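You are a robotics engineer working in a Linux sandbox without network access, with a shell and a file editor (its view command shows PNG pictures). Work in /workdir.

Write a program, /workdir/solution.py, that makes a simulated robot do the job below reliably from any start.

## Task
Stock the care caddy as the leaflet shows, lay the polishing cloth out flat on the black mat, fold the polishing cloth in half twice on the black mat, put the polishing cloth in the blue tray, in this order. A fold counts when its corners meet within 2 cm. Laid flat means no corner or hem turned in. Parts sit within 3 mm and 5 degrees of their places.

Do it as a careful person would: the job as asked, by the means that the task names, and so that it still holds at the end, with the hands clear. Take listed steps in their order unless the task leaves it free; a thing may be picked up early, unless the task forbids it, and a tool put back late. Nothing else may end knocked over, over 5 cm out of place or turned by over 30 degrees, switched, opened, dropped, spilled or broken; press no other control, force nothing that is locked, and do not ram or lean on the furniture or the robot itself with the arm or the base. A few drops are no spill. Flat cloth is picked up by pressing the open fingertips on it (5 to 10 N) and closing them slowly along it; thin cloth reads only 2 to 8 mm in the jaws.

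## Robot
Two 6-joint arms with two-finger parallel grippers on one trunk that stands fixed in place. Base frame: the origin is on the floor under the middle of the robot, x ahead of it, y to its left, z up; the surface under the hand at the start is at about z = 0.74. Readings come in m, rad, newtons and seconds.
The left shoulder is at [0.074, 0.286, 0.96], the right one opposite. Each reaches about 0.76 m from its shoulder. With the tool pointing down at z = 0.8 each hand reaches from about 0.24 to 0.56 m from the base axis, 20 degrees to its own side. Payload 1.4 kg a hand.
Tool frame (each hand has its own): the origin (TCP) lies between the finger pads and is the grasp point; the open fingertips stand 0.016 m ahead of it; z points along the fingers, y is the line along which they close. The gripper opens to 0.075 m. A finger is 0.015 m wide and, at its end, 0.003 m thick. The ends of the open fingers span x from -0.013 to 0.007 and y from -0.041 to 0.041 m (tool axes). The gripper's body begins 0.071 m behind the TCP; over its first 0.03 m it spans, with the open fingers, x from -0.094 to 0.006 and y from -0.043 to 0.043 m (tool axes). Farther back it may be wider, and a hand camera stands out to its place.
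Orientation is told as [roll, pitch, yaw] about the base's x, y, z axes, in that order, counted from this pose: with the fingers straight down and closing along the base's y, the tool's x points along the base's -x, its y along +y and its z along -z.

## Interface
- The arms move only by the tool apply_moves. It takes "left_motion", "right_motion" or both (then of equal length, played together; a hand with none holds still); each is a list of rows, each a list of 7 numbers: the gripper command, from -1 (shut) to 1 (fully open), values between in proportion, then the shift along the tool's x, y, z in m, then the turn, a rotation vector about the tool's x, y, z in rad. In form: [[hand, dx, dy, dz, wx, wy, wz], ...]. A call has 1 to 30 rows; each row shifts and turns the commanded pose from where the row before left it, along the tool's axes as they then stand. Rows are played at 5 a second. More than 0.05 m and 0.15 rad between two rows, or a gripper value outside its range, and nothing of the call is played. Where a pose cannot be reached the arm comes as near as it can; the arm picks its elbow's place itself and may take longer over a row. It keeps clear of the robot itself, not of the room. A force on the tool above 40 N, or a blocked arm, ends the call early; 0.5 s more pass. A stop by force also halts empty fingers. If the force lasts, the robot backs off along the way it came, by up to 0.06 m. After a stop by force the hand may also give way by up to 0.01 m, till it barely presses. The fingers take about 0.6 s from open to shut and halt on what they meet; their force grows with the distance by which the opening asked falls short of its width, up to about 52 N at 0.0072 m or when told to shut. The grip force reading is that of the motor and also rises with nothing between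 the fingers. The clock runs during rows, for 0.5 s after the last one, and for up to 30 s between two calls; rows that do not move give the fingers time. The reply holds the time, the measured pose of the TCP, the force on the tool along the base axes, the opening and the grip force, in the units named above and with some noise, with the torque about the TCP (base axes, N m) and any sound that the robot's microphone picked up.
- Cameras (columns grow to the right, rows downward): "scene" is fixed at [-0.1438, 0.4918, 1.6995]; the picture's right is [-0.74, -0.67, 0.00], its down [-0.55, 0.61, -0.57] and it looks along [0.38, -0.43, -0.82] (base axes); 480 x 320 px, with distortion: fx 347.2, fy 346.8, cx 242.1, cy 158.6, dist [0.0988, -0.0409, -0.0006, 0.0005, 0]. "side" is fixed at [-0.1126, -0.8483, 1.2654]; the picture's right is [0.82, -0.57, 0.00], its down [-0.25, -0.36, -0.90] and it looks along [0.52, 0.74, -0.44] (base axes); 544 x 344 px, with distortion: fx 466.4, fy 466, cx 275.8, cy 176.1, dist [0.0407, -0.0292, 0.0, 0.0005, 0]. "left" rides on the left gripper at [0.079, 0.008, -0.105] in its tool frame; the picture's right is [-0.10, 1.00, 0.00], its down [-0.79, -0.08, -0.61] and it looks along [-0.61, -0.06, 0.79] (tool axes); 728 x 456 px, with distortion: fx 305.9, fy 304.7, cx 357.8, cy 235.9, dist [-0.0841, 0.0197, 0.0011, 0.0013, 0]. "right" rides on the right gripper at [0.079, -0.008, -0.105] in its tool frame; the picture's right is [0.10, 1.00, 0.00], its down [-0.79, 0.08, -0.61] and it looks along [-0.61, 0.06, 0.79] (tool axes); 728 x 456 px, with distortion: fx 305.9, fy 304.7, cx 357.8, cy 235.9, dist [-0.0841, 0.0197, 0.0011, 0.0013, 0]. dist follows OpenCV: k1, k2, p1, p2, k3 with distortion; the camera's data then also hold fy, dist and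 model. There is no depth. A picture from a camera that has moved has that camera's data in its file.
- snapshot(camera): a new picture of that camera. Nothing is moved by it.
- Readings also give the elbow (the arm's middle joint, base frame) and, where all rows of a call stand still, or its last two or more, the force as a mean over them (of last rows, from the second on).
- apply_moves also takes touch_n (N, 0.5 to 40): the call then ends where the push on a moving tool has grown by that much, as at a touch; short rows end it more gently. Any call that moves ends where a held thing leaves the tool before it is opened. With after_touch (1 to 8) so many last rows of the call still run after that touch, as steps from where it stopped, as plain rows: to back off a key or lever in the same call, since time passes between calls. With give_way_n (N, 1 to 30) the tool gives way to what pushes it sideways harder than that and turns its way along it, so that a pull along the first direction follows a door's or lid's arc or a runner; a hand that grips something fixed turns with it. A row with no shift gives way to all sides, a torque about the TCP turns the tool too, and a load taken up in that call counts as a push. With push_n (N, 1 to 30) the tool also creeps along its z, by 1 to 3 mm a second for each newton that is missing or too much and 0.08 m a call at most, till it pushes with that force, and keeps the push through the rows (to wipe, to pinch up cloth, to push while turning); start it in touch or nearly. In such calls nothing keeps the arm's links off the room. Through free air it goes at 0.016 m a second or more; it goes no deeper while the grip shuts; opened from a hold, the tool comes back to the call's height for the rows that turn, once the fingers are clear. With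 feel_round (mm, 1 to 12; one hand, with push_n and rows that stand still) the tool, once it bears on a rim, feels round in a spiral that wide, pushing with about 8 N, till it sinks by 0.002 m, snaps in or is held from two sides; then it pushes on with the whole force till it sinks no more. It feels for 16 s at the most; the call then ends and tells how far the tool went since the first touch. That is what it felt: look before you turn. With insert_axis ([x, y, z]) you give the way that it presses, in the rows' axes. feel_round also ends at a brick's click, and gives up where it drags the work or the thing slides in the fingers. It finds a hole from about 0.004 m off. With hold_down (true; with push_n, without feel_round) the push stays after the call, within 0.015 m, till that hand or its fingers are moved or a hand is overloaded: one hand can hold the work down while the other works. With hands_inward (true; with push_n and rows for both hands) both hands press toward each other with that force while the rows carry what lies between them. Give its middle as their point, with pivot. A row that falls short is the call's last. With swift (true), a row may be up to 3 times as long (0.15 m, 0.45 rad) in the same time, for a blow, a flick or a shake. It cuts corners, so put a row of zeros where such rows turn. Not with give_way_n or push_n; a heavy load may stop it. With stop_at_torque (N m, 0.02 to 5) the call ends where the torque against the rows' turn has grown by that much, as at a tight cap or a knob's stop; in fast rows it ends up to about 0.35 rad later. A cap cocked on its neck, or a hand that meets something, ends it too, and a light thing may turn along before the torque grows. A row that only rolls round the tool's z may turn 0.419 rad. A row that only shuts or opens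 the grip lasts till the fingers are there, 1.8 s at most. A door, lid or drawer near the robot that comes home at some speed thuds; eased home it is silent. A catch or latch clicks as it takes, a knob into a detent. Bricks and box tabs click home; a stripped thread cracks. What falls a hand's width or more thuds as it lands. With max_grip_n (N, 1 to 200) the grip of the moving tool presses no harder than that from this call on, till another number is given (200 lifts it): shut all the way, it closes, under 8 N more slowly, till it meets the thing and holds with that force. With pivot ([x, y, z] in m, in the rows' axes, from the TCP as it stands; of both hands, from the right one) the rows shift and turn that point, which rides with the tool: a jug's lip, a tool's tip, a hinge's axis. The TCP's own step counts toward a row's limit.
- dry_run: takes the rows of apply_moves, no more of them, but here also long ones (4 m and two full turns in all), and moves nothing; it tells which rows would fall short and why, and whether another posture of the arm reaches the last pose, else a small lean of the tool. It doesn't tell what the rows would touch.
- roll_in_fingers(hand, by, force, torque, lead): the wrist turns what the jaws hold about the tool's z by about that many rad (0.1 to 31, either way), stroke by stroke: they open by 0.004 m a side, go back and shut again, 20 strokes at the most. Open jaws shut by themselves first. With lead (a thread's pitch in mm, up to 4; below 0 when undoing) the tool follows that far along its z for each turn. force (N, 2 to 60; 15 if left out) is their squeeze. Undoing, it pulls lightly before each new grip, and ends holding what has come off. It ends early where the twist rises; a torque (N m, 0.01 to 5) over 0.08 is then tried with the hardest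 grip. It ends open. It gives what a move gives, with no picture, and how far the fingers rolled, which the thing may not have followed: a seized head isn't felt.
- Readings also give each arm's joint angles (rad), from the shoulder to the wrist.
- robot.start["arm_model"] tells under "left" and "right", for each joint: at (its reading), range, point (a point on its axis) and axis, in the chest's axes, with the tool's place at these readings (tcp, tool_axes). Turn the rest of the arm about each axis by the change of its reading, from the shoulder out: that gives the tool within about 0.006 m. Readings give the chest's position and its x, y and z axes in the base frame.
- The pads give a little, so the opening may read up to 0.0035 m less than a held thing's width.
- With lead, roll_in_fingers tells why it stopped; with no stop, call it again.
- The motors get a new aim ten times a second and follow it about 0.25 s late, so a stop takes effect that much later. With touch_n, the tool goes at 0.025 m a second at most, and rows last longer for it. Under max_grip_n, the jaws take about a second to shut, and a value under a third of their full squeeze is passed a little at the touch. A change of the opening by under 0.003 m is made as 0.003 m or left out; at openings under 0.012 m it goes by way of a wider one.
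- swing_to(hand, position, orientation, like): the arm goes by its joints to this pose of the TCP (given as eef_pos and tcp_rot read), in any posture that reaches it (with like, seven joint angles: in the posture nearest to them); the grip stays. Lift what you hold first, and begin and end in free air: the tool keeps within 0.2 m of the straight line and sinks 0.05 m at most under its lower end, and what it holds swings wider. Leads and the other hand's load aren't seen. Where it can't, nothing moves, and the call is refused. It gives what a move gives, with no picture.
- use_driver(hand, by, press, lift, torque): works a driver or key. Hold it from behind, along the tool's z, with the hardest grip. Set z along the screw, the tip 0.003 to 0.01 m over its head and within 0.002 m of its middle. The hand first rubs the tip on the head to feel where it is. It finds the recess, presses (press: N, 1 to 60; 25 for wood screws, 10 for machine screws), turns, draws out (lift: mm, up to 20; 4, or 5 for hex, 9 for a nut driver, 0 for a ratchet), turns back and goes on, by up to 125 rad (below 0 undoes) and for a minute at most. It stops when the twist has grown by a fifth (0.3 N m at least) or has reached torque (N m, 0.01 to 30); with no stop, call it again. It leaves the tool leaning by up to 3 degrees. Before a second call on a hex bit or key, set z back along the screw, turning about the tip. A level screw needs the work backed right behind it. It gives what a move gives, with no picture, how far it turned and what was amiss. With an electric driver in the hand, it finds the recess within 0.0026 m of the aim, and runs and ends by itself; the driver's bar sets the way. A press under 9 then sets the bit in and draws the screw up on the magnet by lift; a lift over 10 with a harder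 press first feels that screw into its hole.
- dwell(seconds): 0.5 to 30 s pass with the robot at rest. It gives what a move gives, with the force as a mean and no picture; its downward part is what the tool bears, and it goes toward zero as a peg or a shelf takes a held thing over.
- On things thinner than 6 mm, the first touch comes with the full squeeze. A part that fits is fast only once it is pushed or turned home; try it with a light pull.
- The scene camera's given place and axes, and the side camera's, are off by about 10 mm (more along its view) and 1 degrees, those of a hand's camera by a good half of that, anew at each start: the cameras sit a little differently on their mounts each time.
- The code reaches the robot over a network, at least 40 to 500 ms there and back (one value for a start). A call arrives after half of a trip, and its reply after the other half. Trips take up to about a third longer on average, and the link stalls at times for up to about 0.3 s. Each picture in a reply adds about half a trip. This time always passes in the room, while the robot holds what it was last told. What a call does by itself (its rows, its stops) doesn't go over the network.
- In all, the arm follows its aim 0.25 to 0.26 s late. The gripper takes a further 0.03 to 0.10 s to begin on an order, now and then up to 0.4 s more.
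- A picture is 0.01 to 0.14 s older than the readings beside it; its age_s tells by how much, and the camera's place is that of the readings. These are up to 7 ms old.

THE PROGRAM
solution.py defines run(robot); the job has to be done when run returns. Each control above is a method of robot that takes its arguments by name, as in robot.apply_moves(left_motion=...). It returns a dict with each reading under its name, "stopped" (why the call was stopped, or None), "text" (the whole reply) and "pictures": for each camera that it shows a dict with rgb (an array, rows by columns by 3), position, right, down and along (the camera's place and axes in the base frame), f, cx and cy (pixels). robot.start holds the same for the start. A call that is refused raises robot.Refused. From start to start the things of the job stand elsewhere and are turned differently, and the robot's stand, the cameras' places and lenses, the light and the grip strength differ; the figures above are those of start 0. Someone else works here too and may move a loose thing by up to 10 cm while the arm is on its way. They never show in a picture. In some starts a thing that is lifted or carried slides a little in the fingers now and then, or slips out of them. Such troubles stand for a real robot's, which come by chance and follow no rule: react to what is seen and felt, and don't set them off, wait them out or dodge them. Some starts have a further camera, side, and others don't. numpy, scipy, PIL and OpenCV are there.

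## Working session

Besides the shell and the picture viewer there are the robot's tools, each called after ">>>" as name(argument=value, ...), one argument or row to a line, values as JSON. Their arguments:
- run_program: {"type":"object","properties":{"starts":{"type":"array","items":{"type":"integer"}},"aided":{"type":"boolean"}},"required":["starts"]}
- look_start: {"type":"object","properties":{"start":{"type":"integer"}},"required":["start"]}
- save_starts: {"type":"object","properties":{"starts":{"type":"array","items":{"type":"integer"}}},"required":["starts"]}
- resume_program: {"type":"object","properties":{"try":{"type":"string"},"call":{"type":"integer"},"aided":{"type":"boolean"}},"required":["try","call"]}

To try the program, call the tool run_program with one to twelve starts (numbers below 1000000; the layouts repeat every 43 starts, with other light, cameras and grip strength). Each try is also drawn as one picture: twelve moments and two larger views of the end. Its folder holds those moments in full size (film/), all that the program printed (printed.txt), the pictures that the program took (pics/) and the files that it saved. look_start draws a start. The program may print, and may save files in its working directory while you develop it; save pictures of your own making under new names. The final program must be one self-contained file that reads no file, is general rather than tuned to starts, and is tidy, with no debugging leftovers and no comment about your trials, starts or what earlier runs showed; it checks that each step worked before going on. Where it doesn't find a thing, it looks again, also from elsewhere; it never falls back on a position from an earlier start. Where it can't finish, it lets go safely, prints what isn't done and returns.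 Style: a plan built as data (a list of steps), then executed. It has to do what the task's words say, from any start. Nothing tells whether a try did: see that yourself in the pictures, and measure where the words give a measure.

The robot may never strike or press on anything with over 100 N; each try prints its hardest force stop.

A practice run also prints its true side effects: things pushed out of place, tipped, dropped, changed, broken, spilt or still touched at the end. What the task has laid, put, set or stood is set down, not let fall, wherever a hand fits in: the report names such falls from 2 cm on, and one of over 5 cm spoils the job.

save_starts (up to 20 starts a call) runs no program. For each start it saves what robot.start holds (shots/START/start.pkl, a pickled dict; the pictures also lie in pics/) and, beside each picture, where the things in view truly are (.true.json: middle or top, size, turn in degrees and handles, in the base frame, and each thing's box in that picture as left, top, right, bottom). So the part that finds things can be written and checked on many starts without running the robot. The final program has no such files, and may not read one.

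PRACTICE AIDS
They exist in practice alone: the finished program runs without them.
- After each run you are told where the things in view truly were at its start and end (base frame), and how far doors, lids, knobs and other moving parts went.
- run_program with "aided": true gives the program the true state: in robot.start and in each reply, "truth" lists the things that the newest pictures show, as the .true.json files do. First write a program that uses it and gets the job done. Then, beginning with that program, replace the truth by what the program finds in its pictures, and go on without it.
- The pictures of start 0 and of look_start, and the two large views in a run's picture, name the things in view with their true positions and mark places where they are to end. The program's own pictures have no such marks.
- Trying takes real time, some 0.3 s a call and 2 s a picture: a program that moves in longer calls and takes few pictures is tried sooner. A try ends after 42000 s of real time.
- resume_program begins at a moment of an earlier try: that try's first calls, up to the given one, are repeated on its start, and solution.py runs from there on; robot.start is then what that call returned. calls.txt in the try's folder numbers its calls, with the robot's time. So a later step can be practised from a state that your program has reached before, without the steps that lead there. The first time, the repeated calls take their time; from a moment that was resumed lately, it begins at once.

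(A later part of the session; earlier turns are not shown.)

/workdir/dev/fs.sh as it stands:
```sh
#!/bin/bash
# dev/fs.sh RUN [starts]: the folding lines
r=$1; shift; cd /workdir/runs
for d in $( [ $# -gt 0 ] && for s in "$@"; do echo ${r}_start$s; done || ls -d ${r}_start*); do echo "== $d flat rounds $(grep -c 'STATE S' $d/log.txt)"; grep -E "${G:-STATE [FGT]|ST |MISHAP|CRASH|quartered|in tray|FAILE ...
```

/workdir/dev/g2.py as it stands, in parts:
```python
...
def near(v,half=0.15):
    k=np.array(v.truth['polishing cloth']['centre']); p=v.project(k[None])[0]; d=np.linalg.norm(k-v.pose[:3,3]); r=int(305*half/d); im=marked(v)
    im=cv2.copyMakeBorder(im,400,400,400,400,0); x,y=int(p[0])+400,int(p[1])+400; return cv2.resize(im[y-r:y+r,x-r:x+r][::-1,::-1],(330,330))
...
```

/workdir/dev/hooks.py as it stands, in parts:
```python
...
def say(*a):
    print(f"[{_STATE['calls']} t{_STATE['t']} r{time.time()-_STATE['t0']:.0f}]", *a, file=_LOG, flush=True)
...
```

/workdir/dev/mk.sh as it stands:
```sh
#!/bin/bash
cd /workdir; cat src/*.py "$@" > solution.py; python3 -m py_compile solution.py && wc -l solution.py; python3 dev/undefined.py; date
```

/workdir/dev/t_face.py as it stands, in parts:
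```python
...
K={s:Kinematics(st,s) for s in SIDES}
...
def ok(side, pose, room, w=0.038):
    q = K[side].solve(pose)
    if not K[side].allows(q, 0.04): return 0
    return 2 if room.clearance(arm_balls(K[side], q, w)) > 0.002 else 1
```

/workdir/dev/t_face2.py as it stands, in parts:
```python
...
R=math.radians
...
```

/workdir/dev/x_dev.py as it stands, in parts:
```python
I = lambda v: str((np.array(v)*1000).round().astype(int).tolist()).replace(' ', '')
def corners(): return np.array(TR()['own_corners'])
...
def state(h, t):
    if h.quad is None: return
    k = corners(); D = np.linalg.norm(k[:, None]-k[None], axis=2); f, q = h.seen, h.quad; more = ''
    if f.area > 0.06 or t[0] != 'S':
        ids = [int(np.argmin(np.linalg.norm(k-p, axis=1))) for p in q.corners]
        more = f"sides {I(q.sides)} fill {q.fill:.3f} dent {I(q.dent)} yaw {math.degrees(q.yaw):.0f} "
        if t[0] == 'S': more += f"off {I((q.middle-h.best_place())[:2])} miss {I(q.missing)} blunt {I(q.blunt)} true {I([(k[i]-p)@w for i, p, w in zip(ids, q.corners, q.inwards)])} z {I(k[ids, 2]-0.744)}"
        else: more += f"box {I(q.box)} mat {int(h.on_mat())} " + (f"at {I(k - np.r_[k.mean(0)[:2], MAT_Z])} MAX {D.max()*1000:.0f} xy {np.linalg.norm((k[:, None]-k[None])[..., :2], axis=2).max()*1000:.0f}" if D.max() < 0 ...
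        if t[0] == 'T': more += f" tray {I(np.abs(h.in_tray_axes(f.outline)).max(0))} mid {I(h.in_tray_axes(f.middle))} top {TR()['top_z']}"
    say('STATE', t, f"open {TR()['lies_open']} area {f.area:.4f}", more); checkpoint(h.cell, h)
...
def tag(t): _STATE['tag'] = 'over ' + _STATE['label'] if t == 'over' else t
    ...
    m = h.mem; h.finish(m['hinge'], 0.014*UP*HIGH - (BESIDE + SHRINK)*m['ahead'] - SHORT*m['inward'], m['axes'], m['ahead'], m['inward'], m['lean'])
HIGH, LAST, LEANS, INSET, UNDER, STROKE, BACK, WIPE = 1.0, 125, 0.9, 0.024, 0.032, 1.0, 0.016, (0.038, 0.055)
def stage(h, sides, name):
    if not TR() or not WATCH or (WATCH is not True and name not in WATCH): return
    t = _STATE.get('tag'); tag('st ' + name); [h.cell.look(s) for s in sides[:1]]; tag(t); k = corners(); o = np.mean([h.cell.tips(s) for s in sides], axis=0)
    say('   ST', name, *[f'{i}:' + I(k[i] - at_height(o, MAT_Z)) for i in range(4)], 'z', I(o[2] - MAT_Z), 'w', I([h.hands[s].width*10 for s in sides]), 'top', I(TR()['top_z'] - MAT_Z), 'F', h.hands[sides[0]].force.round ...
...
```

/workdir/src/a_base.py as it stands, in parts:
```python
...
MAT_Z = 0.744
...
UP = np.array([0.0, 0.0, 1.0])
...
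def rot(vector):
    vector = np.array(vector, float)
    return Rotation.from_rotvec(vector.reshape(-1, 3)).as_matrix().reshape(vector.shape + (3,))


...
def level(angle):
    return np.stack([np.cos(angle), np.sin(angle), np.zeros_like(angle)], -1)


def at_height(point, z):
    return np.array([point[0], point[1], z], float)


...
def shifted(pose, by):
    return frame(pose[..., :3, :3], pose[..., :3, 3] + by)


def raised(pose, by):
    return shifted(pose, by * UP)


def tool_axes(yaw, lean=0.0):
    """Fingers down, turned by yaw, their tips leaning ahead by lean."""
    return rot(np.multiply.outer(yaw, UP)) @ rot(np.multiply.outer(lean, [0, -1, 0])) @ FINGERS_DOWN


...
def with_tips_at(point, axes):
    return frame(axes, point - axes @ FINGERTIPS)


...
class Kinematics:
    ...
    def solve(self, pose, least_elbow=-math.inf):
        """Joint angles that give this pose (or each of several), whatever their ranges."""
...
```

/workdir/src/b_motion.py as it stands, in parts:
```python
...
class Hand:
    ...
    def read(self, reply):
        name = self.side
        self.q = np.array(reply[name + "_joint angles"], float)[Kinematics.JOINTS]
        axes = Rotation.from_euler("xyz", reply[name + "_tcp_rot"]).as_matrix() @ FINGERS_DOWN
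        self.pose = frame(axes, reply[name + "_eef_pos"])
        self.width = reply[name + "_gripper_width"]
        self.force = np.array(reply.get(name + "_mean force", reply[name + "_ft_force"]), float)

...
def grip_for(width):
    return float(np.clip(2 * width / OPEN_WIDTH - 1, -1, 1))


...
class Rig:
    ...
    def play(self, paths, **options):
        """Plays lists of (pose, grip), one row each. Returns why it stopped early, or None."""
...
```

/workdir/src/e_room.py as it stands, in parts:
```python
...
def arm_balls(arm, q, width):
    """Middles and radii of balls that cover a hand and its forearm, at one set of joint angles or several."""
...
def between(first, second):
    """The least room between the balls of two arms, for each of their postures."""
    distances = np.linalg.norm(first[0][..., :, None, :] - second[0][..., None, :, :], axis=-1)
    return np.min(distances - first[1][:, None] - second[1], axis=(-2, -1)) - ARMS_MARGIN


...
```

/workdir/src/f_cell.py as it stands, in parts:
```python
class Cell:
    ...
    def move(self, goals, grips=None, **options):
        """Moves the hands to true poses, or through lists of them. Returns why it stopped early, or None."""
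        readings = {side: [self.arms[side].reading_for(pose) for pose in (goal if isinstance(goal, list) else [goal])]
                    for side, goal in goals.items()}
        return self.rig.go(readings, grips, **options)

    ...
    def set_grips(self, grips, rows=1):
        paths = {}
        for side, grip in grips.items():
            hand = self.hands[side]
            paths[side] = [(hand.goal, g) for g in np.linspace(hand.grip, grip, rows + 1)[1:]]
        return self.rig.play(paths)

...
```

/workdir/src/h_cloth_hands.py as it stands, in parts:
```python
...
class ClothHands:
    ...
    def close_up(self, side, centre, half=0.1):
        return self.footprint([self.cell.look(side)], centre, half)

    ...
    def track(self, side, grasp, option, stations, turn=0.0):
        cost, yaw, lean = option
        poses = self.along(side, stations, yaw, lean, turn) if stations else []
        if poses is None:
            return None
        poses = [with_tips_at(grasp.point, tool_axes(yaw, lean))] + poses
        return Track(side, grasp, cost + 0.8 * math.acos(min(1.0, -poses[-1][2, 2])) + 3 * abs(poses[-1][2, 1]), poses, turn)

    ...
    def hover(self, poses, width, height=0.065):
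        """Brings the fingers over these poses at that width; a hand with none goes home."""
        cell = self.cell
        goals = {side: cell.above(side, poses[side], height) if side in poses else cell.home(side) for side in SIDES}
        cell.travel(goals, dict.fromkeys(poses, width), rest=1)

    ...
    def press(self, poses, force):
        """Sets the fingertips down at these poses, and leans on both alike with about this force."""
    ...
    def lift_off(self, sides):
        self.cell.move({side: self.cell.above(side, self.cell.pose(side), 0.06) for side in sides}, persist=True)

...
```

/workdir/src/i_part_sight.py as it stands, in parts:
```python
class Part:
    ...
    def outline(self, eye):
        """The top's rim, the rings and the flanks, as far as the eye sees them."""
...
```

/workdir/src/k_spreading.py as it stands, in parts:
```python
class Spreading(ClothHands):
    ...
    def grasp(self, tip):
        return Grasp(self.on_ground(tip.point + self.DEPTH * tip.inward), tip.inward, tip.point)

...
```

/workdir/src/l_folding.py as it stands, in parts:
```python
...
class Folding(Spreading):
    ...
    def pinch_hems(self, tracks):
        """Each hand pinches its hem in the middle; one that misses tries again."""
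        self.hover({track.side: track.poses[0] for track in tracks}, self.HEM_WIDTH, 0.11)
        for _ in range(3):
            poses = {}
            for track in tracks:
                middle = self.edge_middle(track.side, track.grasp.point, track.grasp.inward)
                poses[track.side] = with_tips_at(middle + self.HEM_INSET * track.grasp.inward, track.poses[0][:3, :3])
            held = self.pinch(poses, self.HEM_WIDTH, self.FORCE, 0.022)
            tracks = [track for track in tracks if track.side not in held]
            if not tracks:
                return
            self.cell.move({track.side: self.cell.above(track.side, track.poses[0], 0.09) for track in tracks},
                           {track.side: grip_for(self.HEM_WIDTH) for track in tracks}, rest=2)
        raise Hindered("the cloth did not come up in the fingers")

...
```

```bash
cd /workdir; cat dev/t_face2.py; cat dev/t_two.py | head -60; grep -n "def p2" -A28 dev/x_p.py; grep -n "def tool_axes" -A12 src/a_base.py; grep -n "def best_place" -A8 src/k_spreading.py; grep -n "def is_flat" -A12 src/k_spreading.py; cat src/e_room.py | sed -n 45,87p
```

```text
from t_face import *
R=math.radians
raw=pickle.load(open('/tmp/rooms.pkl','rb')); rooms={}
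for m,d in raw.items():
    r=Room()
    for n,(c,x) in d.items(): t=globals()[c].__new__(globals()[c]); t.__dict__.update(x); r.things[n]=t
    rooms[(round(float(m[0]),3),round(float(m[1]),2))]=r
def facing(point, inward, yaw, roll, lean):
    return with_tips_at(point, rot(np.multiply.outer(-np.asarray(roll), np.cross(UP, inward))) @ tool_axes(yaw, lean))
X=np.array([1.,0,0])
if __name__=='__main__':
  for m in sorted(rooms):
    room=rooms[m]; xn=np.clip(0.275,m[0]-0.177,m[0]-0.095); cy=np.clip(0,m[1]-0.035,m[1]+0.035); o=f'{m} xn {xn:.3f}'
    for lean in (10,20,30):
      o+=f' | lean {lean}:'; P={}
      for side,sg in (('left',1),('right',-1)):
        hem=np.array([xn,cy+sg*0.075,MAT_Z]); yaw=-sg*math.pi/2
        ins=[r for r in range(0,60,3) if all(ok(side,facing(hem+d*X+0.025*(math.cos(R(r))*X+math.sin(R(r))*UP),X,yaw,R(r),R(lean)),room,0.044)==2 for d in (-0.008,0.01))]
        end=np.array([xn+0.266,cy+sg*0.0885,MAT_Z+0.016])
        rel=[r for r in range(-30,60,3) if all(ok(side,facing(end+d*X+z*UP,X,yaw,R(r),R(lean)),room,0.02)==2 for d,z in ((0,0.01),(0.02,0)))]
        o+=f" {max(ins) if ins else '-':>2}/{min(rel) if rel else '-':>3}"
        P[side]=[arm_balls(K[side],K[side].solve(p),0.044) for p in (facing(hem+0.025*X,X,yaw,R(max(ins or [0])),R(lean)),facing(end,X,yaw,R(min(rel or [0])),R(lean)))]
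      o+=' gap '+','.join(f"{1000*between(a,b):.0f}" for a,b in zip(P['left'],P['right']))
    print(o)
from t_face2 import *
Y=np.array([0,1.,0]); inw=-Y
def rolled(axes,toward,roll): return rot(np.multiply.outer(roll,np.cross(toward,UP)))@axes
def arc(hinge,reach,deg):
    a=np.radians(deg)[:,None]; return hinge+reach*(0.6*np.sin(a)*UP-np.cos(a)*(1-0.12*np.sin(np.minimum(2*a,math.pi))**2)*inw)
for m in sorted(rooms):
    room=rooms[m]; xe=max(m[0]-0.135,0.31); cy=np.clip(0,m[1]-0.02,m[1]+0.02); o=f'{m}'
    xn=xe-0.013; far=np.array([xn+0.145-0.024,cy,MAT_Z+0.004]); near=np.array([xn+0.026,cy,MAT_Z+0.012])
    L=arc(far,0.126,[25,45,65,85,105,125]); Rr=arc(near,0.1,[28,45,65,90,115,140])
    for lean in (0.17,0.35):
        o+=f' | L{lean}:'; Lp=[with_tips_at(p,rolled(tool_axes(0.0,lean),inw,r)) for p,r in zip(L,(0.95,0.8,0.7,0.7,0.7,0.7))]
        o+=''.join(str(ok('left',p,room,0.01)) for p in Lp)
    Lp=[with_tips_at(p,rolled(tool_axes(0.0,0.17),inw,r)) for p,r in zip(L,(0.95,0.8,0.7,0.7,0.7,0.7))]
    for yaw,lean in ((90,0.75),(90,0.9),(75,0.9)):
        Rp=[with_tips_at(p,tool_axes(R(yaw),lean)) for p in list(Rr)+[Rr[-1]+0.04*inw+0.005*UP,Rr[-1]+0.08*inw+0.01*UP]]
        o+=f' | R{yaw},{lean}:'+''.join(str(ok('right',p,room,0.02)) for p in Rp)+f" gap {min(1000*between(arm_balls(K['left'],K['left'].solve(a),0.01),arm_balls(K['right'],K['right'].solve(b),0.01)) for a,b in zip(Lp,Rp)):.0f}"
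    print(o)
40:def p2(h, e=1, side='left', W=42, edge=7, F=10.0, lean=10, aside=0, high=0.6, lead=35, short=17, zend=11, op=44, wipe=70, zs=8, stop=0, slack=0.12, more=()):
41-    cell, quad, R = h.cell, h.quad, math.radians
42-    W, edge, aside = [v/1000 for v in (W, edge, aside)]; lean = R(lean)
43-    ends = [at_height(quad.corners[i].mean(axis=0), MAT_Z) for i in ([2, 3], [0, 1])][::e]; inward = unit(ends[1] - ends[0]); ahead = level(quad.yaw); B = np.array([ahead, inward, UP])
44-    inset = edge + W/2; point = ends[0] + inset*inward; pose = page(point, inward, 0.0, lean)
45-    h.hover({side: pose}, W, 0.09)
46-    right, left, out = h.reaches(h.close_up(side, quad.middle, 0.2), point, inward); say('   aim', I([right, left, out]))
47-    point = point + (left - right)/2*np.cross(UP, inward) + (inset - out)*inward + aside*ahead; pose = with_tips_at(point, pose[:3, :3]); hem = point - (inset - 0.005)*inward
48-    watch(h, side, 'aim', B, hem)
49-    h.press({side: pose}, F); watch(h, side, 'press', B, hem)
50-    hand = h.hands[side]; g0 = hand.goal
51-    cell.rig.play({side: [(shifted(g0, (W - w)/2*inward*0.5), grip_for(w)) for w in np.linspace(W, 0.006, 6)[1:]] + [(shifted(g0, W/4*inward), -1.0)]})
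52-    cell.move({side: raised(shifted(pose, W/4*inward), 0.015)}, {side: -1.0}, speed=0.1, persist=True); watch(h, side, 'shut', B)
53-    if stop == 1 or not h.holds(side): return
54-    mid = at_height(hem + 0.139*inward, MAT_Z + 0.005); L = 0.139 - 0.02
55-    last = mid + (0.139 - short/1000)*inward + (zend/1000 - 0.005)*UP
56-    def fit(p, want):
57-        rolls = want + np.radians(np.arange(0, 120, 5)); ps = page(p, inward, rolls, lean)
58-        i = np.argmax(cell.room_at(side, ps, 0.01) > 0.003); _STATE.setdefault('rolls', []).append(round(math.degrees(rolls[i]))); return ps[i]
59-    def arc(t):
60-        t = R(t); r = L*(1 - slack*math.sin(2*t)**2) if t < math.pi/2 else L
61-        return fit(mid + r*(high*math.sin(t)*UP - math.cos(t)*inward), min(0, math.pi/2 - t - R(lead))*min(1, (math.pi - t)*1.5))
62-    h.carry({side: [arc(t) for t in (35, 50, 65, 80, 95)]}, 0.1); watch(h, side, 'top', B)
63-    h.carry({side: [arc(t) for t in (110, 125, 140, 152, 163)] + [fit(last, 0.0)]}, 0.1); watch(h, side, 'placed', B); say('   rolls', _STATE.pop('rolls'))
64-    cell.set_grips({side: grip_for(op/1000)}, 5); watch(h, side, 'open', B, last)
65-    cell.shift({side: (zs - zend)/1000*UP}); cell.shift({side: wipe/1000*inward}, speed=0.05); watch(h, side, 'wiped', B, last); h.lift_off([side])
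66-def p3(h, roll=32, Wi=44, depth=10, keep=0.0, W=70, W2=30, F=10.0, inset=10, aside=-5, zin=0.5, lean=0):
67-    cell, quad, R = h.cell, h.quad, math.radians; side = 'left'
68-    W, W2, inset, depth, Wi, aside = [v/1000 for v in (W, W2, inset, depth, Wi, aside)]; roll, lean = R(roll), R(lean)
96:def tool_axes(yaw, lean=0.0):
97-    """Fingers down, turned by yaw, their tips leaning ahead by lean."""
98-    return rot(np.multiply.outer(yaw, UP)) @ rot(np.multiply.outer(lean, [0, -1, 0])) @ FINGERS_DOWN
99-
100-
101-def tips_of(pose):
102-    return apply(pose, FINGERTIPS)
103-
104-
105-def with_tips_at(point, axes):
106-    return frame(axes, point - axes @ FINGERTIPS)
107-
108-
14:    def best_place(self):
15-        """Where on the mat the middle of the open cloth is easiest to reach."""
16-        return np.clip([0.42, 0.0, MAT_Z], self.middle - [0.028, 0.02, 0], self.middle + [0.028, 0.02, 0])
17-
18-    def doubtful(self, quad):
19-        """The corners that may be turned in."""
20-        return [i for i in np.argsort(-quad.blunt) if quad.missing[i] > 0.018 or i not in self.passed and max(quad.blunt[i], 0.6 * quad.missing[i]) > 0.0055]
21-
22-    def is_flat(self):
22:    def is_flat(self):
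23-        quad = self.quad
24-        return (self.seen.area > 0.078 and self.on_mat() and not self.doubtful(quad) and quad.sides.min() > 0.274 and quad.dent < 0.009
25-                and abs(quad.yaw) < 0.25 and apart(quad.middle, self.best_place()) < 0.05)
26-
27-    def grasp(self, tip):
28-        return Grasp(self.on_ground(tip.point + self.DEPTH * tip.inward), tip.inward, tip.point)
29-
30-    def aim(self, side, tip):
31-        """How far a close picture shows a tip of the cloth from where it was seen."""
32-        cloth = self.close_up(side, tip)
33-        if np.min(np.linalg.norm((cloth.outline - tip)[:, :2], axis=1), initial=1) > 0.022:
34-            raise Hindered("the cloth is not where it was seen")
        return apply(self.pose, self.half * [[x, y, z] for x in (-1, 1) for y in (-1, 1) for z in (-1, 1)])


class Rim(Block):
    """The four walls of a tray."""

    def distance(self, points):
        inner = np.abs(apply(inverse(self.pose), points))[..., :2] - self.half[:2] + 0.008
        return np.maximum(super().distance(points), -inner.max(axis=-1))


class Post:
    """A cylinder that stands on this pose."""

    def __init__(self, pose, radius, height):
        self.pose, self.radius, self.height = pose, radius, height

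    def distance(self, points):
        x, y, z = np.moveaxis(apply(inverse(self.pose), points), -1, 0)
        return beyond(np.stack([np.hypot(x, y) - self.radius, np.abs(z - self.height / 2) - self.height / 2], -1))

    def corners(self):
        return apply(self.pose, np.vstack([z * UP + self.radius * circle(10) for z in (0.0, self.height)]))


class Room:
    """What the arms must keep clear of; slack is how far they may come into the margin round the robot's own body."""

    BODY = {"robot": Block(standing([TRUNK_X - 0.2, 0.0, TRUNK_Z - 0.2]), (0.208, 0.43, 0.208)),
            "left shoulder": Post(standing([0.06, 0.3, 0.72]), 0.06, 0.3), "right shoulder": Post(standing([0.06, -0.3, 0.72]), 0.06, 0.3)}

    def __init__(self):
        self.things, self.slack = dict(self.BODY), 0.0

    def distance(self, points, skip=()):
        return np.min([thing.distance(points) + self.slack * (name in self.BODY)
                       for name, thing in self.things.items() if name not in skip], axis=0)

    def clearance(self, balls, skip=()):
        middles, radii = balls
        height = middles[..., 2] - MAT_Z
        height[..., :FINGER_BALL_COUNT] += 0.025
        return np.min(np.minimum(height, self.distance(middles, skip)) - radii, axis=-1)
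```

```bash
cd /workdir; cat src/b_motion.py; G="STATE [F]" dev/fs.sh 151 | cut -c1-220
```

```text
class Trouble(Exception):
    """A step that cannot be finished."""


class Hindered(Trouble):
    """A move that the arms could not make."""


class Hand:
    """What one hand was last told, and what it last read."""

    FRICTION = np.array([0.0035, 0.010, 0.011, 0.007, 0.005, 0.006])

    def __init__(self, start, side):
        self.side = side
        self.sign = 1.0 if side == "left" else -1.0
        self.arm = Kinematics(start, side)
        self.read(start)
        self.goal = self.arm.first.copy()
        self.aim = self.arm.first.copy()
        self.lead = np.zeros(6)
        self.grip = 1.0

    def read(self, reply):
        name = self.side
        self.q = np.array(reply[name + "_joint angles"], float)[Kinematics.JOINTS]
        axes = Rotation.from_euler("xyz", reply[name + "_tcp_rot"]).as_matrix() @ FINGERS_DOWN
        self.pose = frame(axes, reply[name + "_eef_pos"])
        self.width = reply[name + "_gripper_width"]
        self.force = np.array(reply.get(name + "_mean force", reply[name + "_ft_force"]), float)

    def allow_for(self, error):
        """Takes it that the hand stands this far off its goal, so that the next move makes up for it."""
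        self.goal, self.aim = shifted(self.goal, error), shifted(self.aim, error)

    def commands(self, path):
        """For each (pose, grip): the pose to command, led by as much as the joints trail, and that lead."""
        q, lead, result = self.arm.solve(self.goal), self.lead, []
        for pose, _ in path:
            new = self.arm.solve(pose)
            lead = np.clip(lead + 12 * (new - q), -self.FRICTION, self.FRICTION)
            q = new
            result.append((self.arm.forward(q + lead) @ inverse(self.arm.forward(q)) @ pose, lead))
        return result


def grip_for(width):
    return float(np.clip(2 * width / OPEN_WIDTH - 1, -1, 1))


def gap(a, b):
    """Distance and angle between two poses."""
    return np.linalg.norm(a[:3, 3] - b[:3, 3]), np.linalg.norm(rotvec(a[:3, :3].T @ b[:3, :3]))


class Rig:
    """Turns poses in the robot's readings into rows, and keeps track of the commanded poses."""

    def __init__(self, robot):
        self.robot = robot
        self.hands = {side: Hand(robot.start, side) for side in SIDES}
        self.reply = robot.start
        self.rows_played = self.legs_left = 0

    def take(self, reply):
        self.reply = reply
        for hand in self.hands.values():
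            hand.read(reply)
        return reply

    def play(self, paths, **options):
        """Plays lists of (pose, grip), one row each. Returns why it stopped early, or None."""
        count = max(len(path) for path in paths.values())
        for first in range(0, count, 30):
            motions, parts = {}, {}
            for side, path in paths.items():
                hand = self.hands[side]
                part = [(hand.arm.nearest(pose), grip) for pose, grip in (path + path[-1:] * count)[first:min(first + 30, count)]]
                parts[side] = [(*row, *command) for row, command in zip(part, hand.commands(part))]
                rows, last = [], hand.aim
                for _, grip, aim, _ in parts[side]:
                    step = inverse(last) @ aim
                    six = np.r_[step[:3, 3], rotvec(step[:3, :3])]
                    six /= max(1.0, np.linalg.norm(six[:3]) / 0.049, np.linalg.norm(six[3:]) / 0.148)
                    rows.append([float(v) for v in (grip, *six)])
                    last = last @ nudge(six)
                parts[side][-1] = (*parts[side][-1][:2], last, parts[side][-1][3])
                motions[side + "_motion"] = rows
            reply = self.take(self.robot.apply_moves(**motions, **options))
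            why = reply["stopped"] or " ".join(reply[key] for key in reply if "out of reach" in key)
            row = re.search(r"row (\d+)", why)
            played = int(row[1]) - 1 if row else min(29, count - first - 1)
            astray = [self.follow(self.hands[side], part[min(played, len(part) - 1)], options) for side, part in parts.items()]
            if why or any(astray):
                self.rows_played = first + played
                return why or "a hand fell short of its path"
        return None

    def follow(self, hand, row, options):
        """Works out where a call that ended in this row left the commanded pose; true if the hand is far off it."""
        hand.goal, hand.grip, hand.aim, hand.lead = row
        distance, angle = gap(hand.goal, hand.pose)
        astray = angle > 0.1 or (distance > 0.03 + max(hand.force[2], 0.0) / 500 and "push_n" not in options)
        if astray or self.reply["stopped"] or any(key.startswith(hand.side) and "out of reach" in key for key in self.reply):
            hand.goal, hand.aim, hand.lead = hand.pose.copy(), hand.pose.copy(), np.zeros(6)
        elif "push_n" in options:
            along = hand.goal[:3, 2]
            off = along * (along @ (hand.pose[:3, 3] - hand.goal[:3, 3]))
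            hand.goal, hand.aim = shifted(hand.goal, off), shifted(hand.aim, off + 0.002 * along)
        return astray

    def route(self, goals, grips=None, speed=0.2, by_joints=False):
        """Rows that take the hands together through their lists of poses, and the leg that each row is on."""
        paths, legs = {side: [] for side in goals}, []
        last = {side: self.hands[side].goal for side in goals}
        for leg in range(max(len(goal) for goal in goals.values())):
            ends = {side: goal[min(leg, len(goal) - 1)] for side, goal in goals.items()}
            curves = {side: self.curve(self.hands[side], last[side], end, by_joints) for side, end in ends.items()}
            rows = 1
            for curve in curves.values():
                poses = [curve(s) for s in np.linspace(0, 1, 7)]
                distance, angle = 6 * np.max([gap(a, b) for a, b in zip(poses, poses[1:])], axis=0)
                rows = max(rows, math.ceil(distance / min(0.035, speed / 5) - 1e-6), math.ceil(angle / 0.11))
            for side, curve in curves.items():
                grip = (grips or {}).get(side, self.hands[side].grip)
                paths[side] += [(curve((i + 1) / rows), grip) for i in range(rows)]
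            legs += [leg] * rows
            last = ends
        return paths, legs

    @staticmethod
    def curve(hand, a, b, by_joints):
        """The way from pose a to b: straight where the arm can do that, else by its joints."""
        qa, qb = hand.arm.solve(a), hand.arm.solve(b)
        if by_joints or not hand.arm.allows(hand.arm.solve(blend(a, b, 0.5))):
            return lambda s: hand.arm.forward(qa + s * (qb - qa))
        return lambda s: blend(a, b, s)

    def go(self, goals, grips=None, speed=0.2, rest=0, by_joints=False, persist=False, **options):
        """Moves through the poses; with persist, on to the end even if something slips from a hand."""
        goals = {side: goal if isinstance(goal, list) else [goal] for side, goal in goals.items()}
        paths, legs = self.route(goals, grips, speed, by_joints)
        stopped = self.play({side: path + path[-1:] * rest for side, path in paths.items()}, **options)
        leg = legs[min(self.rows_played, len(legs) - 1)]
        self.legs_left = legs[-1] - leg if stopped else 0
        if persist and stopped and "left the tool" in stopped:
            return self.go({side: goal[min(leg, len(goal) - 1):] for side, goal in goals.items()},
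                           grips, speed, rest, by_joints, persist, **options)
        if not stopped and not options:
            for side in goals:
                hand = self.hands[side]
                if hand.pose[2, 3] > MAT_Z + 0.1:
                    turn = rot(0.2 * rotvec(hand.pose[:3, :3] @ hand.goal[:3, :3].T))
                    hand.aim = frame(turn @ hand.aim[:3, :3], hand.aim[:3, 3] + 0.3 * (hand.pose[:3, 3] - hand.goal[:3, 3]))
        return stopped

    def trim(self, sides, within=0.0015, tries=3):
        """Works the hands onto their goals against the joints' friction."""
        for _ in range(tries):
            paths = {}
            for side in sides:
                hand = self.hands[side]
                error = hand.pose[:3, 3] - hand.goal[:3, 3]
                if np.linalg.norm(error) > within and hand.force[2] < 5:
                    paths[side] = [(hand.goal, hand.grip)]
                    hand.allow_for(error)
            if not paths or self.play(paths):
                return

    def foresee(self, paths):
        """Whether the robot finds every (pose, grip) of these lists in reach, once it has got to the first."""
        motions, count = {}, max(len(path) for path in paths.values())
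        for side, path in paths.items():
            path = (path + path[-1:] * count)[:count]
            steps = [inverse(a) @ b for a, (b, _) in zip([self.hands[side].aim] + [pose for pose, _ in path], path)]
            motions[side + "_motion"] = [[float(v) for v in (grip, *step[:3, 3], *rotvec(step[:3, :3]))]
                                         for step, (_, grip) in zip(steps, path)]
        try:
            text = self.robot.dry_run(**motions)["text"]
        except self.robot.Refused:
            return False
        return all(rows.strip() == "1" for rows in re.findall(r"fall short: row ([\d, ]+)", text))

    def picture(self, camera):
        return self.robot.snapshot(camera=camera)["pictures"][camera]
== 151_start1 flat rounds 15
== 151_start11 flat rounds 8
[193] F8 open 0.51 a0423 fill 0.943 dent 6 yaw -6 box [147,305] mat 1 MEET {10:28,32:17} z [15,7,4,2]
== 151_start13 flat rounds 11
[301] F11 open 0.49 a0416 fill 0.978 dent 2 yaw 0 box [146,291] mat 1 MEET {10:8,32:7} z [15,13,1,6]
== 151_start15 flat rounds 9
[210] F9 open 0.51 a0427 fill 0.988 dent 2 yaw -0 box [148,292] mat 1 MEET {21:2,30:4} z [6,3,1,3]
== 151_start17 flat rounds 9
[211] F9 open 0.52 a0428 fill 0.980 dent 1 yaw -1 box [149,293] mat 1 MEET {10:12,32:1} z [1,3,13,12]
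== 151_start18 flat rounds 10
[229] F10 open 0.5 a0423 fill 0.982 dent 1 yaw 0 box [147,293] mat 1 MEET {10:8,32:15} z [3,1,1,14]
== 151_start19 flat rounds 16
[141] F6 open 0.52 a0420 fill 0.978 dent 5 yaw 2 box [147,293] mat 1 MEET {10:4,32:2} z [1,4,3,2]
== 151_start2 flat rounds 9
[220] F9 open 0.5 a0430 fill 0.980 dent 1 yaw 1 box [149,294] mat 1 MEET {21:10,30:7} z [1,10,14,8]
== 151_start20 flat rounds 13
[186] F6 open 0.5 a0413 fill 0.969 dent 2 yaw -1 box [146,293] mat 1 MEET {10:6,32:3} z [20,15,1,1]
== 151_start21 flat rounds 9
[197] F9 open 0.51 a0421 fill 0.975 dent 3 yaw -1 box [148,292] mat 1 MEET {10:2,32:8} z [3,5,9,1]
== 151_start22 flat rounds 13
[155] F6 open 0.5 a0424 fill 0.975 dent 2 yaw 0 box [148,293] mat 1 MEET {21:10,30:6} z [3,6,15,8]
[357] F15 open 0.5 a0422 fill 0.981 dent 1 yaw 0 box [147,293] mat 1 MEET {21:2,30:4} z [4,5,7,6]
== 151_start7 flat rounds 6
[171] F6 open 0.52 a0418 fill 0.986 dent 1 yaw -1 box [145,292] mat 1 MEET {10:3,32:6} z [3,1,1,6]
```

```bash
cd /workdir; cat dev/t_face.py | head -20; cat > dev/t_mid.py <<'E'
from t_face2 import *
Y=np.array([0,1.,0])
for m in sorted(rooms):
    room=rooms[m]; xe=max(m[0]-0.135,0.31); cy=np.clip(0,m[1]-0.02,m[1]+0.02); o=f'{m}'
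    xn=xe-0.013; far=np.array([xn+0.145-0.02,cy,MAT_Z]); near=np.array([xn+0.02,cy,MAT_Z])
    for name,(pl,pr) in dict(Lfar=(far,near),Lnear=(near,far)).items():
      o+=f' | {name}'
      for ll,lr in ((10,10),(20,20),(30,30),(40,40)):
        a=with_tips_at(pl,tool_axes(R(-90),R(ll))); b=with_tips_at(pr,tool_axes(R(90),R(lr)))
        g=1000*between(arm_balls(K['left'],K['left'].solve(a),0.04),arm_balls(K['right'],K['right'].solve(b),0.04))
        o+=f" {ll}:{ok('left',a,room,0.04)}{ok('right',b,room,0.04)}/{g:.0f}"
    print(o)
E
./py dev/t_mid.py; sed -n 1,40p src/e_room.py
```

```text
import sys,pickle,json,glob,numpy as np,math,types
S=types.ModuleType('S'); sys.modules['S']=S
exec(''.join(open(f).read() for f in sorted(glob.glob('/workdir/src/*.py'))),S.__dict__)
globals().update({k:v for k,v in S.__dict__.items() if not k.startswith('__')})
np.set_printoptions(precision=2,suppress=True,linewidth=200)
st=pickle.load(open('/workdir/shots/0/start.pkl','rb'))
K={s:Kinematics(st,s) for s in SIDES}
print(K['left'].range)
def truth(s):
    th={}
    for f in glob.glob(f'/workdir/shots/{s}/pics/*.true.json'):
        for t in json.load(open(f))['things']: th[t['name']]=t
    return th
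if __name__=='__main__':
    th=truth(0)
    for k,v in th.items(): print(k,{a:b for a,b in v.items() if a not in('name','box')})
    print([ (p.name,p.__dict__) for p in PARTS])
def face(point, psi, roll, flip, bank=0.0):
    d = level(psi); z = math.sin(roll)*d - math.cos(roll)*UP; y = flip*(math.cos(roll)*d + math.sin(roll)*UP)
    return with_tips_at(point, np.column_stack([np.cross(y, z), y, z]) @ rot([0, 0, bank]))
[[-2.58  3.02]
 [-1.54  2.06]
 [ 0.5   3.05]
 [-1.54  1.54]
 [ 0.03  3.11]
 [-2.06  2.06]]
(0.353, -0.12) | Lfar 10:02/-48 20:22/-19 30:22/-18 40:22/-21 | Lnear 10:22/-36 20:22/-19 30:22/-19 40:22/-21
(0.353, -0.07) | Lfar 10:22/-41 20:22/-19 30:22/-18 40:22/-21 | Lnear 10:22/-37 20:22/-19 30:22/-19 40:22/-21
(0.353, -0.02) | Lfar 10:22/-39 20:22/-19 30:22/-18 40:22/-21 | Lnear 10:22/-39 20:22/-19 30:22/-19 40:22/-21
(0.353, 0.03) | Lfar 10:22/-38 20:22/-19 30:22/-18 40:22/-21 | Lnear 10:22/-39 20:22/-19 30:22/-19 40:22/-21
(0.353, 0.08) | Lfar 10:22/-36 20:22/-19 30:22/-18 40:22/-21 | Lnear 10:22/-42 20:22/-19 30:22/-19 40:22/-21
(0.353, 0.13) | Lfar 10:22/-36 20:22/-19 30:22/-18 40:22/-21 | Lnear 10:20/-47 20:22/-19 30:22/-19 40:22/-21
(0.403, -0.12) | Lfar 10:02/-48 20:22/-19 30:22/-18 40:22/-21 | Lnear 10:22/-36 20:22/-19 30:22/-19 40:22/-21
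(0.403, -0.07) | Lfar 10:22/-41 20:22/-19 30:22/-18 40:22/-21 | Lnear 10:22/-37 20:22/-19 30:22/-19 40:22/-21
(0.403, -0.02) | Lfar 10:22/-39 20:22/-19 30:22/-18 40:22/-21 | Lnear 10:22/-39 20:22/-19 30:22/-19 40:22/-21
(0.403, 0.03) | Lfar 10:22/-38 20:22/-19 30:22/-18 40:22/-21 | Lnear 10:22/-39 20:22/-19 30:22/-19 40:22/-21
(0.403, 0.08) | Lfar 10:22/-36 20:22/-19 30:22/-18 40:22/-21 | Lnear 10:22/-42 20:22/-19 30:22/-19 40:22/-21
(0.453, -0.12) | Lfar 10:02/-49 20:22/-19 30:22/-18 40:22/-21 | Lnear 10:22/-37 20:22/-19 30:22/-19 40:22/-21
(0.453, -0.07) | Lfar 10:22/-43 20:22/-19 30:22/-18 40:22/-21 | Lnear 10:22/-38 20:22/-19 30:22/-19 40:22/-21
(0.453, -0.02) | Lfar 10:22/-40 20:22/-19 30:22/-18 40:22/-21 | Lnear 10:22/-40 20:22/-19 30:22/-19 40:22/-21
(0.453, 0.03) | Lfar 10:22/-40 20:22/-19 30:22/-18 40:22/-21 | Lnear 10:22/-41 20:22/-19 30:22/-19 40:22/-21
(0.503, -0.02) | Lfar 10:22/-52 20:22/-19 30:22/-18 40:22/-21 | Lnear 10:22/-52 20:22/-19 30:22/-19 40:22/-21
(0.503, 0.08) | Lfar 10:22/-48 20:22/-19 30:22/-18 40:22/-21 | Lnear 10:20/-58 20:22/-19 30:22/-19 40:22/-21


# Balls (x, y, z, radius; tool axes) that cover a finger from its inner face outward, and the rest of the hand.
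FINGER_BALLS = np.array([[x, y, z, radius] for xs, y, z, radius in [
    ((0.004, -0.002), 0.0, 0.013, 0.003), ((0.003, -0.005, -0.012), 0.001, 0.0, 0.004),
    ((0.002, -0.010, -0.022), 0.003, -0.013, 0.005), ((-0.001, -0.017, -0.033), 0.008, -0.03, 0.008),
    ((-0.004, -0.026, -0.046), 0.012, -0.052, 0.012)] for x in xs])
HAND_BALLS = np.array([[x, y, -0.083, 0.021] for x in (-0.012, -0.044, -0.076) for y in (-0.03, 0.0, 0.03)] + [
    [-0.044, 0.0, -0.11, 0.042], [-0.044, 0.0, -0.166, 0.045], [-0.044, 0.0, -0.216, 0.05],
    [0.03, 0.0, -0.135, 0.022], [0.085, 0.0, -0.115, 0.026]])
FINGER_BALL_COUNT = 2 * len(FINGER_BALLS)
ARMS_MARGIN = 0.025
TRUNK_X, TRUNK_Z = 0.163, 0.86


def arm_balls(arm, q, width):
    """Middles and radii of balls that cover a hand and its forearm, at one set of joint angles or several."""
    fingers = [FINGER_BALLS * [1, sign, 1, 1] + [0, sign * width / 2, 0, 0] for sign in (-1, 1)]
    balls = np.vstack(fingers + [HAND_BALLS])
    tool, points, _ = arm.chain(q)
    elbow, wrist = points[..., 2:3, :], points[..., 3:4, :]
    forearm = elbow + np.linspace(0, 1, 5)[:, None] * (wrist - elbow)
    return np.concatenate([apply(tool, balls[:, :3]), forearm], -2), np.r_[balls[:, 3], 0.06, 0.042, 0.042, 0.042, 0.04]


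def between(first, second):
    """The least room between the balls of two arms, for each of their postures."""
    distances = np.linalg.norm(first[0][..., :, None, :] - second[0][..., None, :, :], axis=-1)
    return np.min(distances - first[1][:, None] - second[1], axis=(-2, -1)) - ARMS_MARGIN


def beyond(offsets):
    """Distance from a solid, given how far a point lies outside each of its faces."""
    return np.linalg.norm(np.maximum(offsets, 0), axis=-1) + np.minimum(offsets.max(axis=-1), 0)


class Block:
    def __init__(self, pose, half):
        self.pose, self.half = pose, np.array(half, float)
```

```bash
cd /workdir; cat > dev/t_mid.py <<'E'
from t_face2 import *
Y=np.array([0,1.,0])
def rolled(axes,toward,roll): return rot(np.multiply.outer(roll,np.cross(toward,UP)))@axes
for m in [(0.353,-0.12),(0.353,-0.07),(0.353,0.03),(0.353,0.13),(0.453,-0.12),(0.453,0.03),(0.503,0.08)]:
    room=rooms[m]; xe=max(m[0]-0.135,0.31); cy=np.clip(0,m[1]-0.02,m[1]+0.02); print(m)
    xn=xe-0.013; far=np.array([xn+0.145-0.02,cy,MAT_Z]); near=np.array([xn+0.017,cy,MAT_Z+0.012])
    ye=np.clip(0.1,m[1]+0.05,m[1]+0.15)
    way=[(cy,0),(cy,0.17),(ye-0.215,0.17),(ye-0.13,0.1),(ye,0)]
    for ry,rl,rr in ((0,30,0),(0,40,0),(0,50,0),(0,40,20),(0,30,40),(0,0,50),(30,40,0),(30,50,0),(45,45,0),(60,50,0)):
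        o=f'  R yaw {ry} lean {rl} roll {rr}: '; ax=rolled(tool_axes(R(ry),R(rl)),Y,R(rr))
        o+=''.join(str(ok('right',with_tips_at([near[0],y,near[2]+z],ax),room,0.01)) for y,z in way)
        b=with_tips_at(near,ax)
        for ly,ll,lr in ((-90,20,0),(-90,35,0),(-45,15,0),(0,0,0),(0,0,35)):
            axl=rolled(tool_axes(R(ly),R(ll)),-Y,R(lr)); a=with_tips_at(far,axl)
            g=1000*between(arm_balls(K['left'],K['left'].solve(a),0.04),arm_balls(K['right'],K['right'].solve(b),0.01))
            o+=f" | L{ly},{ll},{lr}:"+''.join(str(ok('left',with_tips_at([far[0],y,far[2]+z],axl),room,0.01)) for y,z in way)+f"/{g:.0f}"
        print(o)
    if m==(0.353,-0.07): pass
E
./py dev/t_mid.py | awk 'NR<=22 || /^\(/ || /yaw 0 lean 50|yaw 30 lean 40|yaw 45/'
```

```text
[[-2.58  3.02]
 [-1.54  2.06]
 [ 0.5   3.05]
 [-1.54  1.54]
 [ 0.03  3.11]
 [-2.06  2.06]]
(0.353, -0.12)
  R yaw 0 lean 30 roll 0: 12221 | L-90,20,0:20022/-4 | L-90,35,0:22022/-6 | L-45,15,0:20002/-22 | L0,0,0:00002/-60 | L0,0,35:22022/-18
  R yaw 0 lean 40 roll 0: 12221 | L-90,20,0:20022/17 | L-90,35,0:22022/16 | L-45,15,0:20002/-4 | L0,0,0:00002/-61 | L0,0,35:22022/-10
  R yaw 0 lean 50 roll 0: 12211 | L-90,20,0:20022/38 | L-90,35,0:22022/37 | L-45,15,0:20002/7 | L0,0,0:00002/-46 | L0,0,35:22022/1
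  R yaw 0 lean 40 roll 20: 12221 | L-90,20,0:20022/16 | L-90,35,0:22022/17 | L-45,15,0:20002/22 | L0,0,0:00002/-30 | L0,0,35:22022/28
  R yaw 0 lean 30 roll 40: 12221 | L-90,20,0:20022/-4 | L-90,35,0:22022/11 | L-45,15,0:20002/13 | L0,0,0:00002/2 | L0,0,35:22022/53
  R yaw 0 lean 0 roll 50: 22222 | L-90,20,0:20022/-40 | L-90,35,0:22022/-11 | L-45,15,0:20002/-35 | L0,0,0:00002/-12 | L0,0,35:22022/24
  R yaw 30 lean 40 roll 0: 12221 | L-90,20,0:20022/3 | L-90,35,0:22022/4 | L-45,15,0:20002/8 | L0,0,0:00002/-52 | L0,0,35:22022/2
  R yaw 30 lean 50 roll 0: 12211 | L-90,20,0:20022/20 | L-90,35,0:22022/24 | L-45,15,0:20002/26 | L0,0,0:00002/-33 | L0,0,35:22022/20
  R yaw 45 lean 45 roll 0: 22222 | L-90,20,0:20022/3 | L-90,35,0:22022/6 | L-45,15,0:20002/13 | L0,0,0:00002/-37 | L0,0,35:22022/19
  R yaw 60 lean 50 roll 0: 22222 | L-90,20,0:20022/-0 | L-90,35,0:22022/5 | L-45,15,0:20002/11 | L0,0,0:00002/-22 | L0,0,35:22022/36
(0.353, -0.07)
  R yaw 0 lean 30 roll 0: 12221 | L-90,20,0:22022/-4 | L-90,35,0:22222/-6 | L-45,15,0:22022/-22 | L0,0,0:00002/-64 | L0,0,35:22222/-18
  R yaw 0 lean 40 roll 0: 12221 | L-90,20,0:22022/17 | L-90,35,0:22222/16 | L-45,15,0:22022/-4 | L0,0,0:00002/-44 | L0,0,35:22222/-10
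  R yaw 0 lean 50 roll 0: 12211 | L-90,20,0:22022/38 | L-90,35,0:22222/37 | L-45,15,0:22022/7 | L0,0,0:00002/-23 | L0,0,35:22222/1
  R yaw 0 lean 40 roll 20: 12221 | L-90,20,0:22022/16 | L-90,35,0:22222/17 | L-45,15,0:22022/22 | L0,0,0:00002/-39 | L0,0,35:22222/28
  R yaw 30 lean 40 roll 0: 12221 | L-90,20,0:22022/3 | L-90,35,0:22222/4 | L-45,15,0:22022/8 | L0,0,0:00002/-44 | L0,0,35:22222/2
  R yaw 45 lean 45 roll 0: 22222 | L-90,20,0:22022/3 | L-90,35,0:22222/6 | L-45,15,0:22022/13 | L0,0,0:00002/-36 | L0,0,35:22222/19
(0.353, 0.03)
  R yaw 0 lean 50 roll 0: 12211 | L-90,20,0:22022/38 | L-90,35,0:22222/37 | L-45,15,0:22022/7 | L0,0,0:20002/-21 | L0,0,35:22222/1
  R yaw 30 lean 40 roll 0: 12221 | L-90,20,0:22022/3 | L-90,35,0:22222/4 | L-45,15,0:22022/8 | L0,0,0:20002/-43 | L0,0,35:22222/2
  R yaw 45 lean 45 roll 0: 22222 | L-90,20,0:22022/3 | L-90,35,0:22222/6 | L-45,15,0:22022/13 | L0,0,0:20002/-37 | L0,0,35:22222/19
(0.353, 0.13)
  R yaw 0 lean 50 roll 0: 12211 | L-90,20,0:22222/38 | L-90,35,0:22222/37 | L-45,15,0:22222/7 | L0,0,0:22022/-21 | L0,0,35:22222/1
  R yaw 30 lean 40 roll 0: 12221 | L-90,20,0:22222/3 | L-90,35,0:22222/4 | L-45,15,0:22222/8 | L0,0,0:22022/-43 | L0,0,35:22222/2
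  R yaw 45 lean 45 roll 0: 22222 | L-90,20,0:22222/3 | L-90,35,0:22222/6 | L-45,15,0:22222/13 | L0,0,0:22022/-37 | L0,0,35:22222/19
(0.453, -0.12)
  R yaw 0 lean 50 roll 0: 12211 | L-90,20,0:20002/38 | L-90,35,0:22022/37 | L-45,15,0:20002/7 | L0,0,0:00002/-50 | L0,0,35:22022/1
  R yaw 30 lean 40 roll 0: 12221 | L-90,20,0:20002/3 | L-90,35,0:22022/4 | L-45,15,0:20002/8 | L0,0,0:00002/-55 | L0,0,35:22022/2
  R yaw 45 lean 45 roll 0: 22222 | L-90,20,0:20002/3 | L-90,35,0:22022/6 | L-45,15,0:20002/13 | L0,0,0:00002/-39 | L0,0,35:22022/19
(0.453, 0.03)
  R yaw 0 lean 50 roll 0: 12211 | L-90,20,0:22022/38 | L-90,35,0:22222/37 | L-45,15,0:22022/7 | L0,0,0:20002/-21 | L0,0,35:22222/1
  R yaw 30 lean 40 roll 0: 12221 | L-90,20,0:22022/3 | L-90,35,0:22222/4 | L-45,15,0:22022/8 | L0,0,0:20002/-43 | L0,0,35:22222/2
  R yaw 45 lean 45 roll 0: 22222 | L-90,20,0:22022/3 | L-90,35,0:22222/6 | L-45,15,0:22022/13 | L0,0,0:20002/-37 | L0,0,35:22222/19
(0.503, 0.08)
  R yaw 0 lean 50 roll 0: 22222 | L-90,20,0:22022/38 | L-90,35,0:22022/37 | L-45,15,0:22022/7 | L0,0,0:20002/-21 | L0,0,35:22022/1
  R yaw 30 lean 40 roll 0: 22222 | L-90,20,0:22022/3 | L-90,35,0:22022/4 | L-45,15,0:22022/8 | L0,0,0:20002/-43 | L0,0,35:22022/2
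  R yaw 45 lean 45 roll 0: 22222 | L-90,20,0:22022/3 | L-90,35,0:22022/6 | L-45,15,0:22022/13 | L0,0,0:20002/-37 | L0,0,35:22022/19
```

```bash
cd /workdir; python3 - <<'E'
import re
p='src/l_folding.py'; s=open(p).read()
s=s.replace("poses[track.side] = with_tips_at(middle + self.HEM_INSET * track.grasp.inward, track.poses[0][:3, :3])","poses[track.side] = with_tips_at(middle + self.HEM_INSET * track.grasp.inward + SPARE * level(self.quad.yaw), track.poses[0][:3, :3])")
open(p,'w').write(s)
p='dev/x_dev.py'; s=open(p).read()
s=s.replace("HIGH, LAST,","SPARE = 0.0\nHIGH, LAST,")
s=s.replace('''+ f" z {I(k[:, 2] - MAT_Z)}")''','''+ f" z {I(k[:, 2] - MAT_Z)} xy {I((k - q.middle)[:, :2])}")''')
open(p,'w').write(s)
E
cat > dev/x_a.py <<'E'
def far1(h, dy=0, W=48, out=6, F=7.0, ll=25, ly=-90, keep=1.0, lift=40, hold=False):
    cell, quad, R = h.cell, h.quad, math.radians; W, out, dy = W/1000, out/1000, dy/1000
    ahead, left = level(quad.yaw), level(quad.yaw + math.pi/2)
    far = at_height(quad.corners[1:3].mean(axis=0), MAT_Z) + dy*left
    axes = tool_axes(quad.yaw + R(ly), R(ll)); way = -axes[:, 1]
    h.hover({'left': with_tips_at(far + (W/2 - out)*way, axes)}, W, 0.09)
    tag('st aim'); cloth = h.close_up('left', far, 0.2); tag('do')
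    off = cloth.outline[cloth.free] - far; sel = (np.abs(off @ left) < 0.045) & (np.abs(off @ ahead) < 0.04)
    far = far + np.median(off[sel] @ ahead)*ahead; say('   edge', I(np.median(off[sel] @ ahead)), 'ends', I([(off @ left).min(), (off @ left).max()]))
    pose = with_tips_at(far + (W/2 - out)*way, axes)
    h.press({'left': pose}, F); stage(h, ['left'], 'pressed')
    g0 = h.hands['left'].goal
    cell.rig.play({'left': [(shifted(g0, keep*(W - w)/2*way), grip_for(w)) for w in np.linspace(W, 0.006, 7)[1:]] + [(shifted(g0, keep*W/2*way), -1.0)]})
    cell.move({'left': raised(shifted(pose, keep*W/2*way), lift/1000)}, {'left': -1.0}, speed=0.1, persist=True); stage(h, ['left'], 'lifted')
    if not hold:
        cell.move({'left': raised(shifted(pose, keep*W/2*way), 0.008)}, speed=0.1, persist=True)
        cell.set_grips({'left': grip_for(0.06)}, 3); h.lift_off(['left'])
E
echo "152 118_start5 123 look();knob(SPARE=0.005);h.fold_once();look('F');far1(h);look('F');far1(h,dy=50);look('F');far1(h,dy=-40,out=-3,W=40);look('F')" >> dev/resume.txt; dev/mk.sh dev/hooks.py dev/x_dev.py dev/x_a.py; ls runs | tail -3
```

```text
2926 solution.py
undefined: []
unknown self attrs: ['__dict__']
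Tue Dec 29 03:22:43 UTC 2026
151_start21
151_start22
151_start7
```

>>> resume_program(
  try="118_start5",
  call=123,
  aided=true,
)

```text
start 5: the program ran to its end; ended at 366 s after 75 calls; force stops 0; side effects: none; picture: runs/152_start5/film.png
truly, at the start (base frame, m): floor oil bottle middle [0.219, -0.456, 0.79], turned -174.0 degrees; beeswax jar middle [0.288, -0.432, 0.76], turned 9.0 degrees; felt buffer middle [0.3, -0.551, 0.764], turned -9.0 degrees; light stain pot middle [0.24, -0.352, 0.763], turned -49.0 degrees; dark stain pot middle [0.279, -0.297, 0.763], turned -172.0 degrees; polishing cloth middle [0.47, 0.301, 0.76], its own corners [[0.431, 0.285, 0.741], [0.487, 0.192, 0.741], [0.421, 0.252, 0.747], [0.538, 0.385, 0.743]], 22% lying open; black mat top [0.353, -0.07, 0.744], turned -90.0 degrees; tray top [0.283, 0.285, 0.744], turned -92.0 degrees; care caddy middle [0.423, -0.395, 0.753], turned -90.0 degrees; blue tray middle [0.283, 0.285, 0.75], turned -92.0 degrees; leaflet middle [0.679, -0.193, 0.873], turned -100.0 degrees
truly, at the end (base frame, m): floor oil bottle middle [0.219, -0.456, 0.79], turned -174.0 degrees; beeswax jar middle [0.288, -0.432, 0.76], turned 9.0 degrees; felt buffer middle [0.3, -0.551, 0.764], turned -9.0 degrees; light stain pot middle [0.24, -0.352, 0.763], turned -49.0 degrees; dark stain pot middle [0.279, -0.297, 0.763], turned -172.0 degrees; polishing cloth middle [0.344, -0.052, 0.748], its own corners [[0.421, -0.183, 0.755], [0.409, 0.084, 0.745], [0.397, 0.086, 0.746], [0.422, -0.167, 0.756]], 49% lying open; black mat top [0.353, -0.07, 0.744], turned -90.0 degrees; tray top [0.283, 0.285, 0.744], turned -92.0 degrees; blue tray middle [0.283, 0.285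, 0.75], turned -92.0 degrees; care caddy middle [0.423, -0.395, 0.753], turned -90.0 degrees
```

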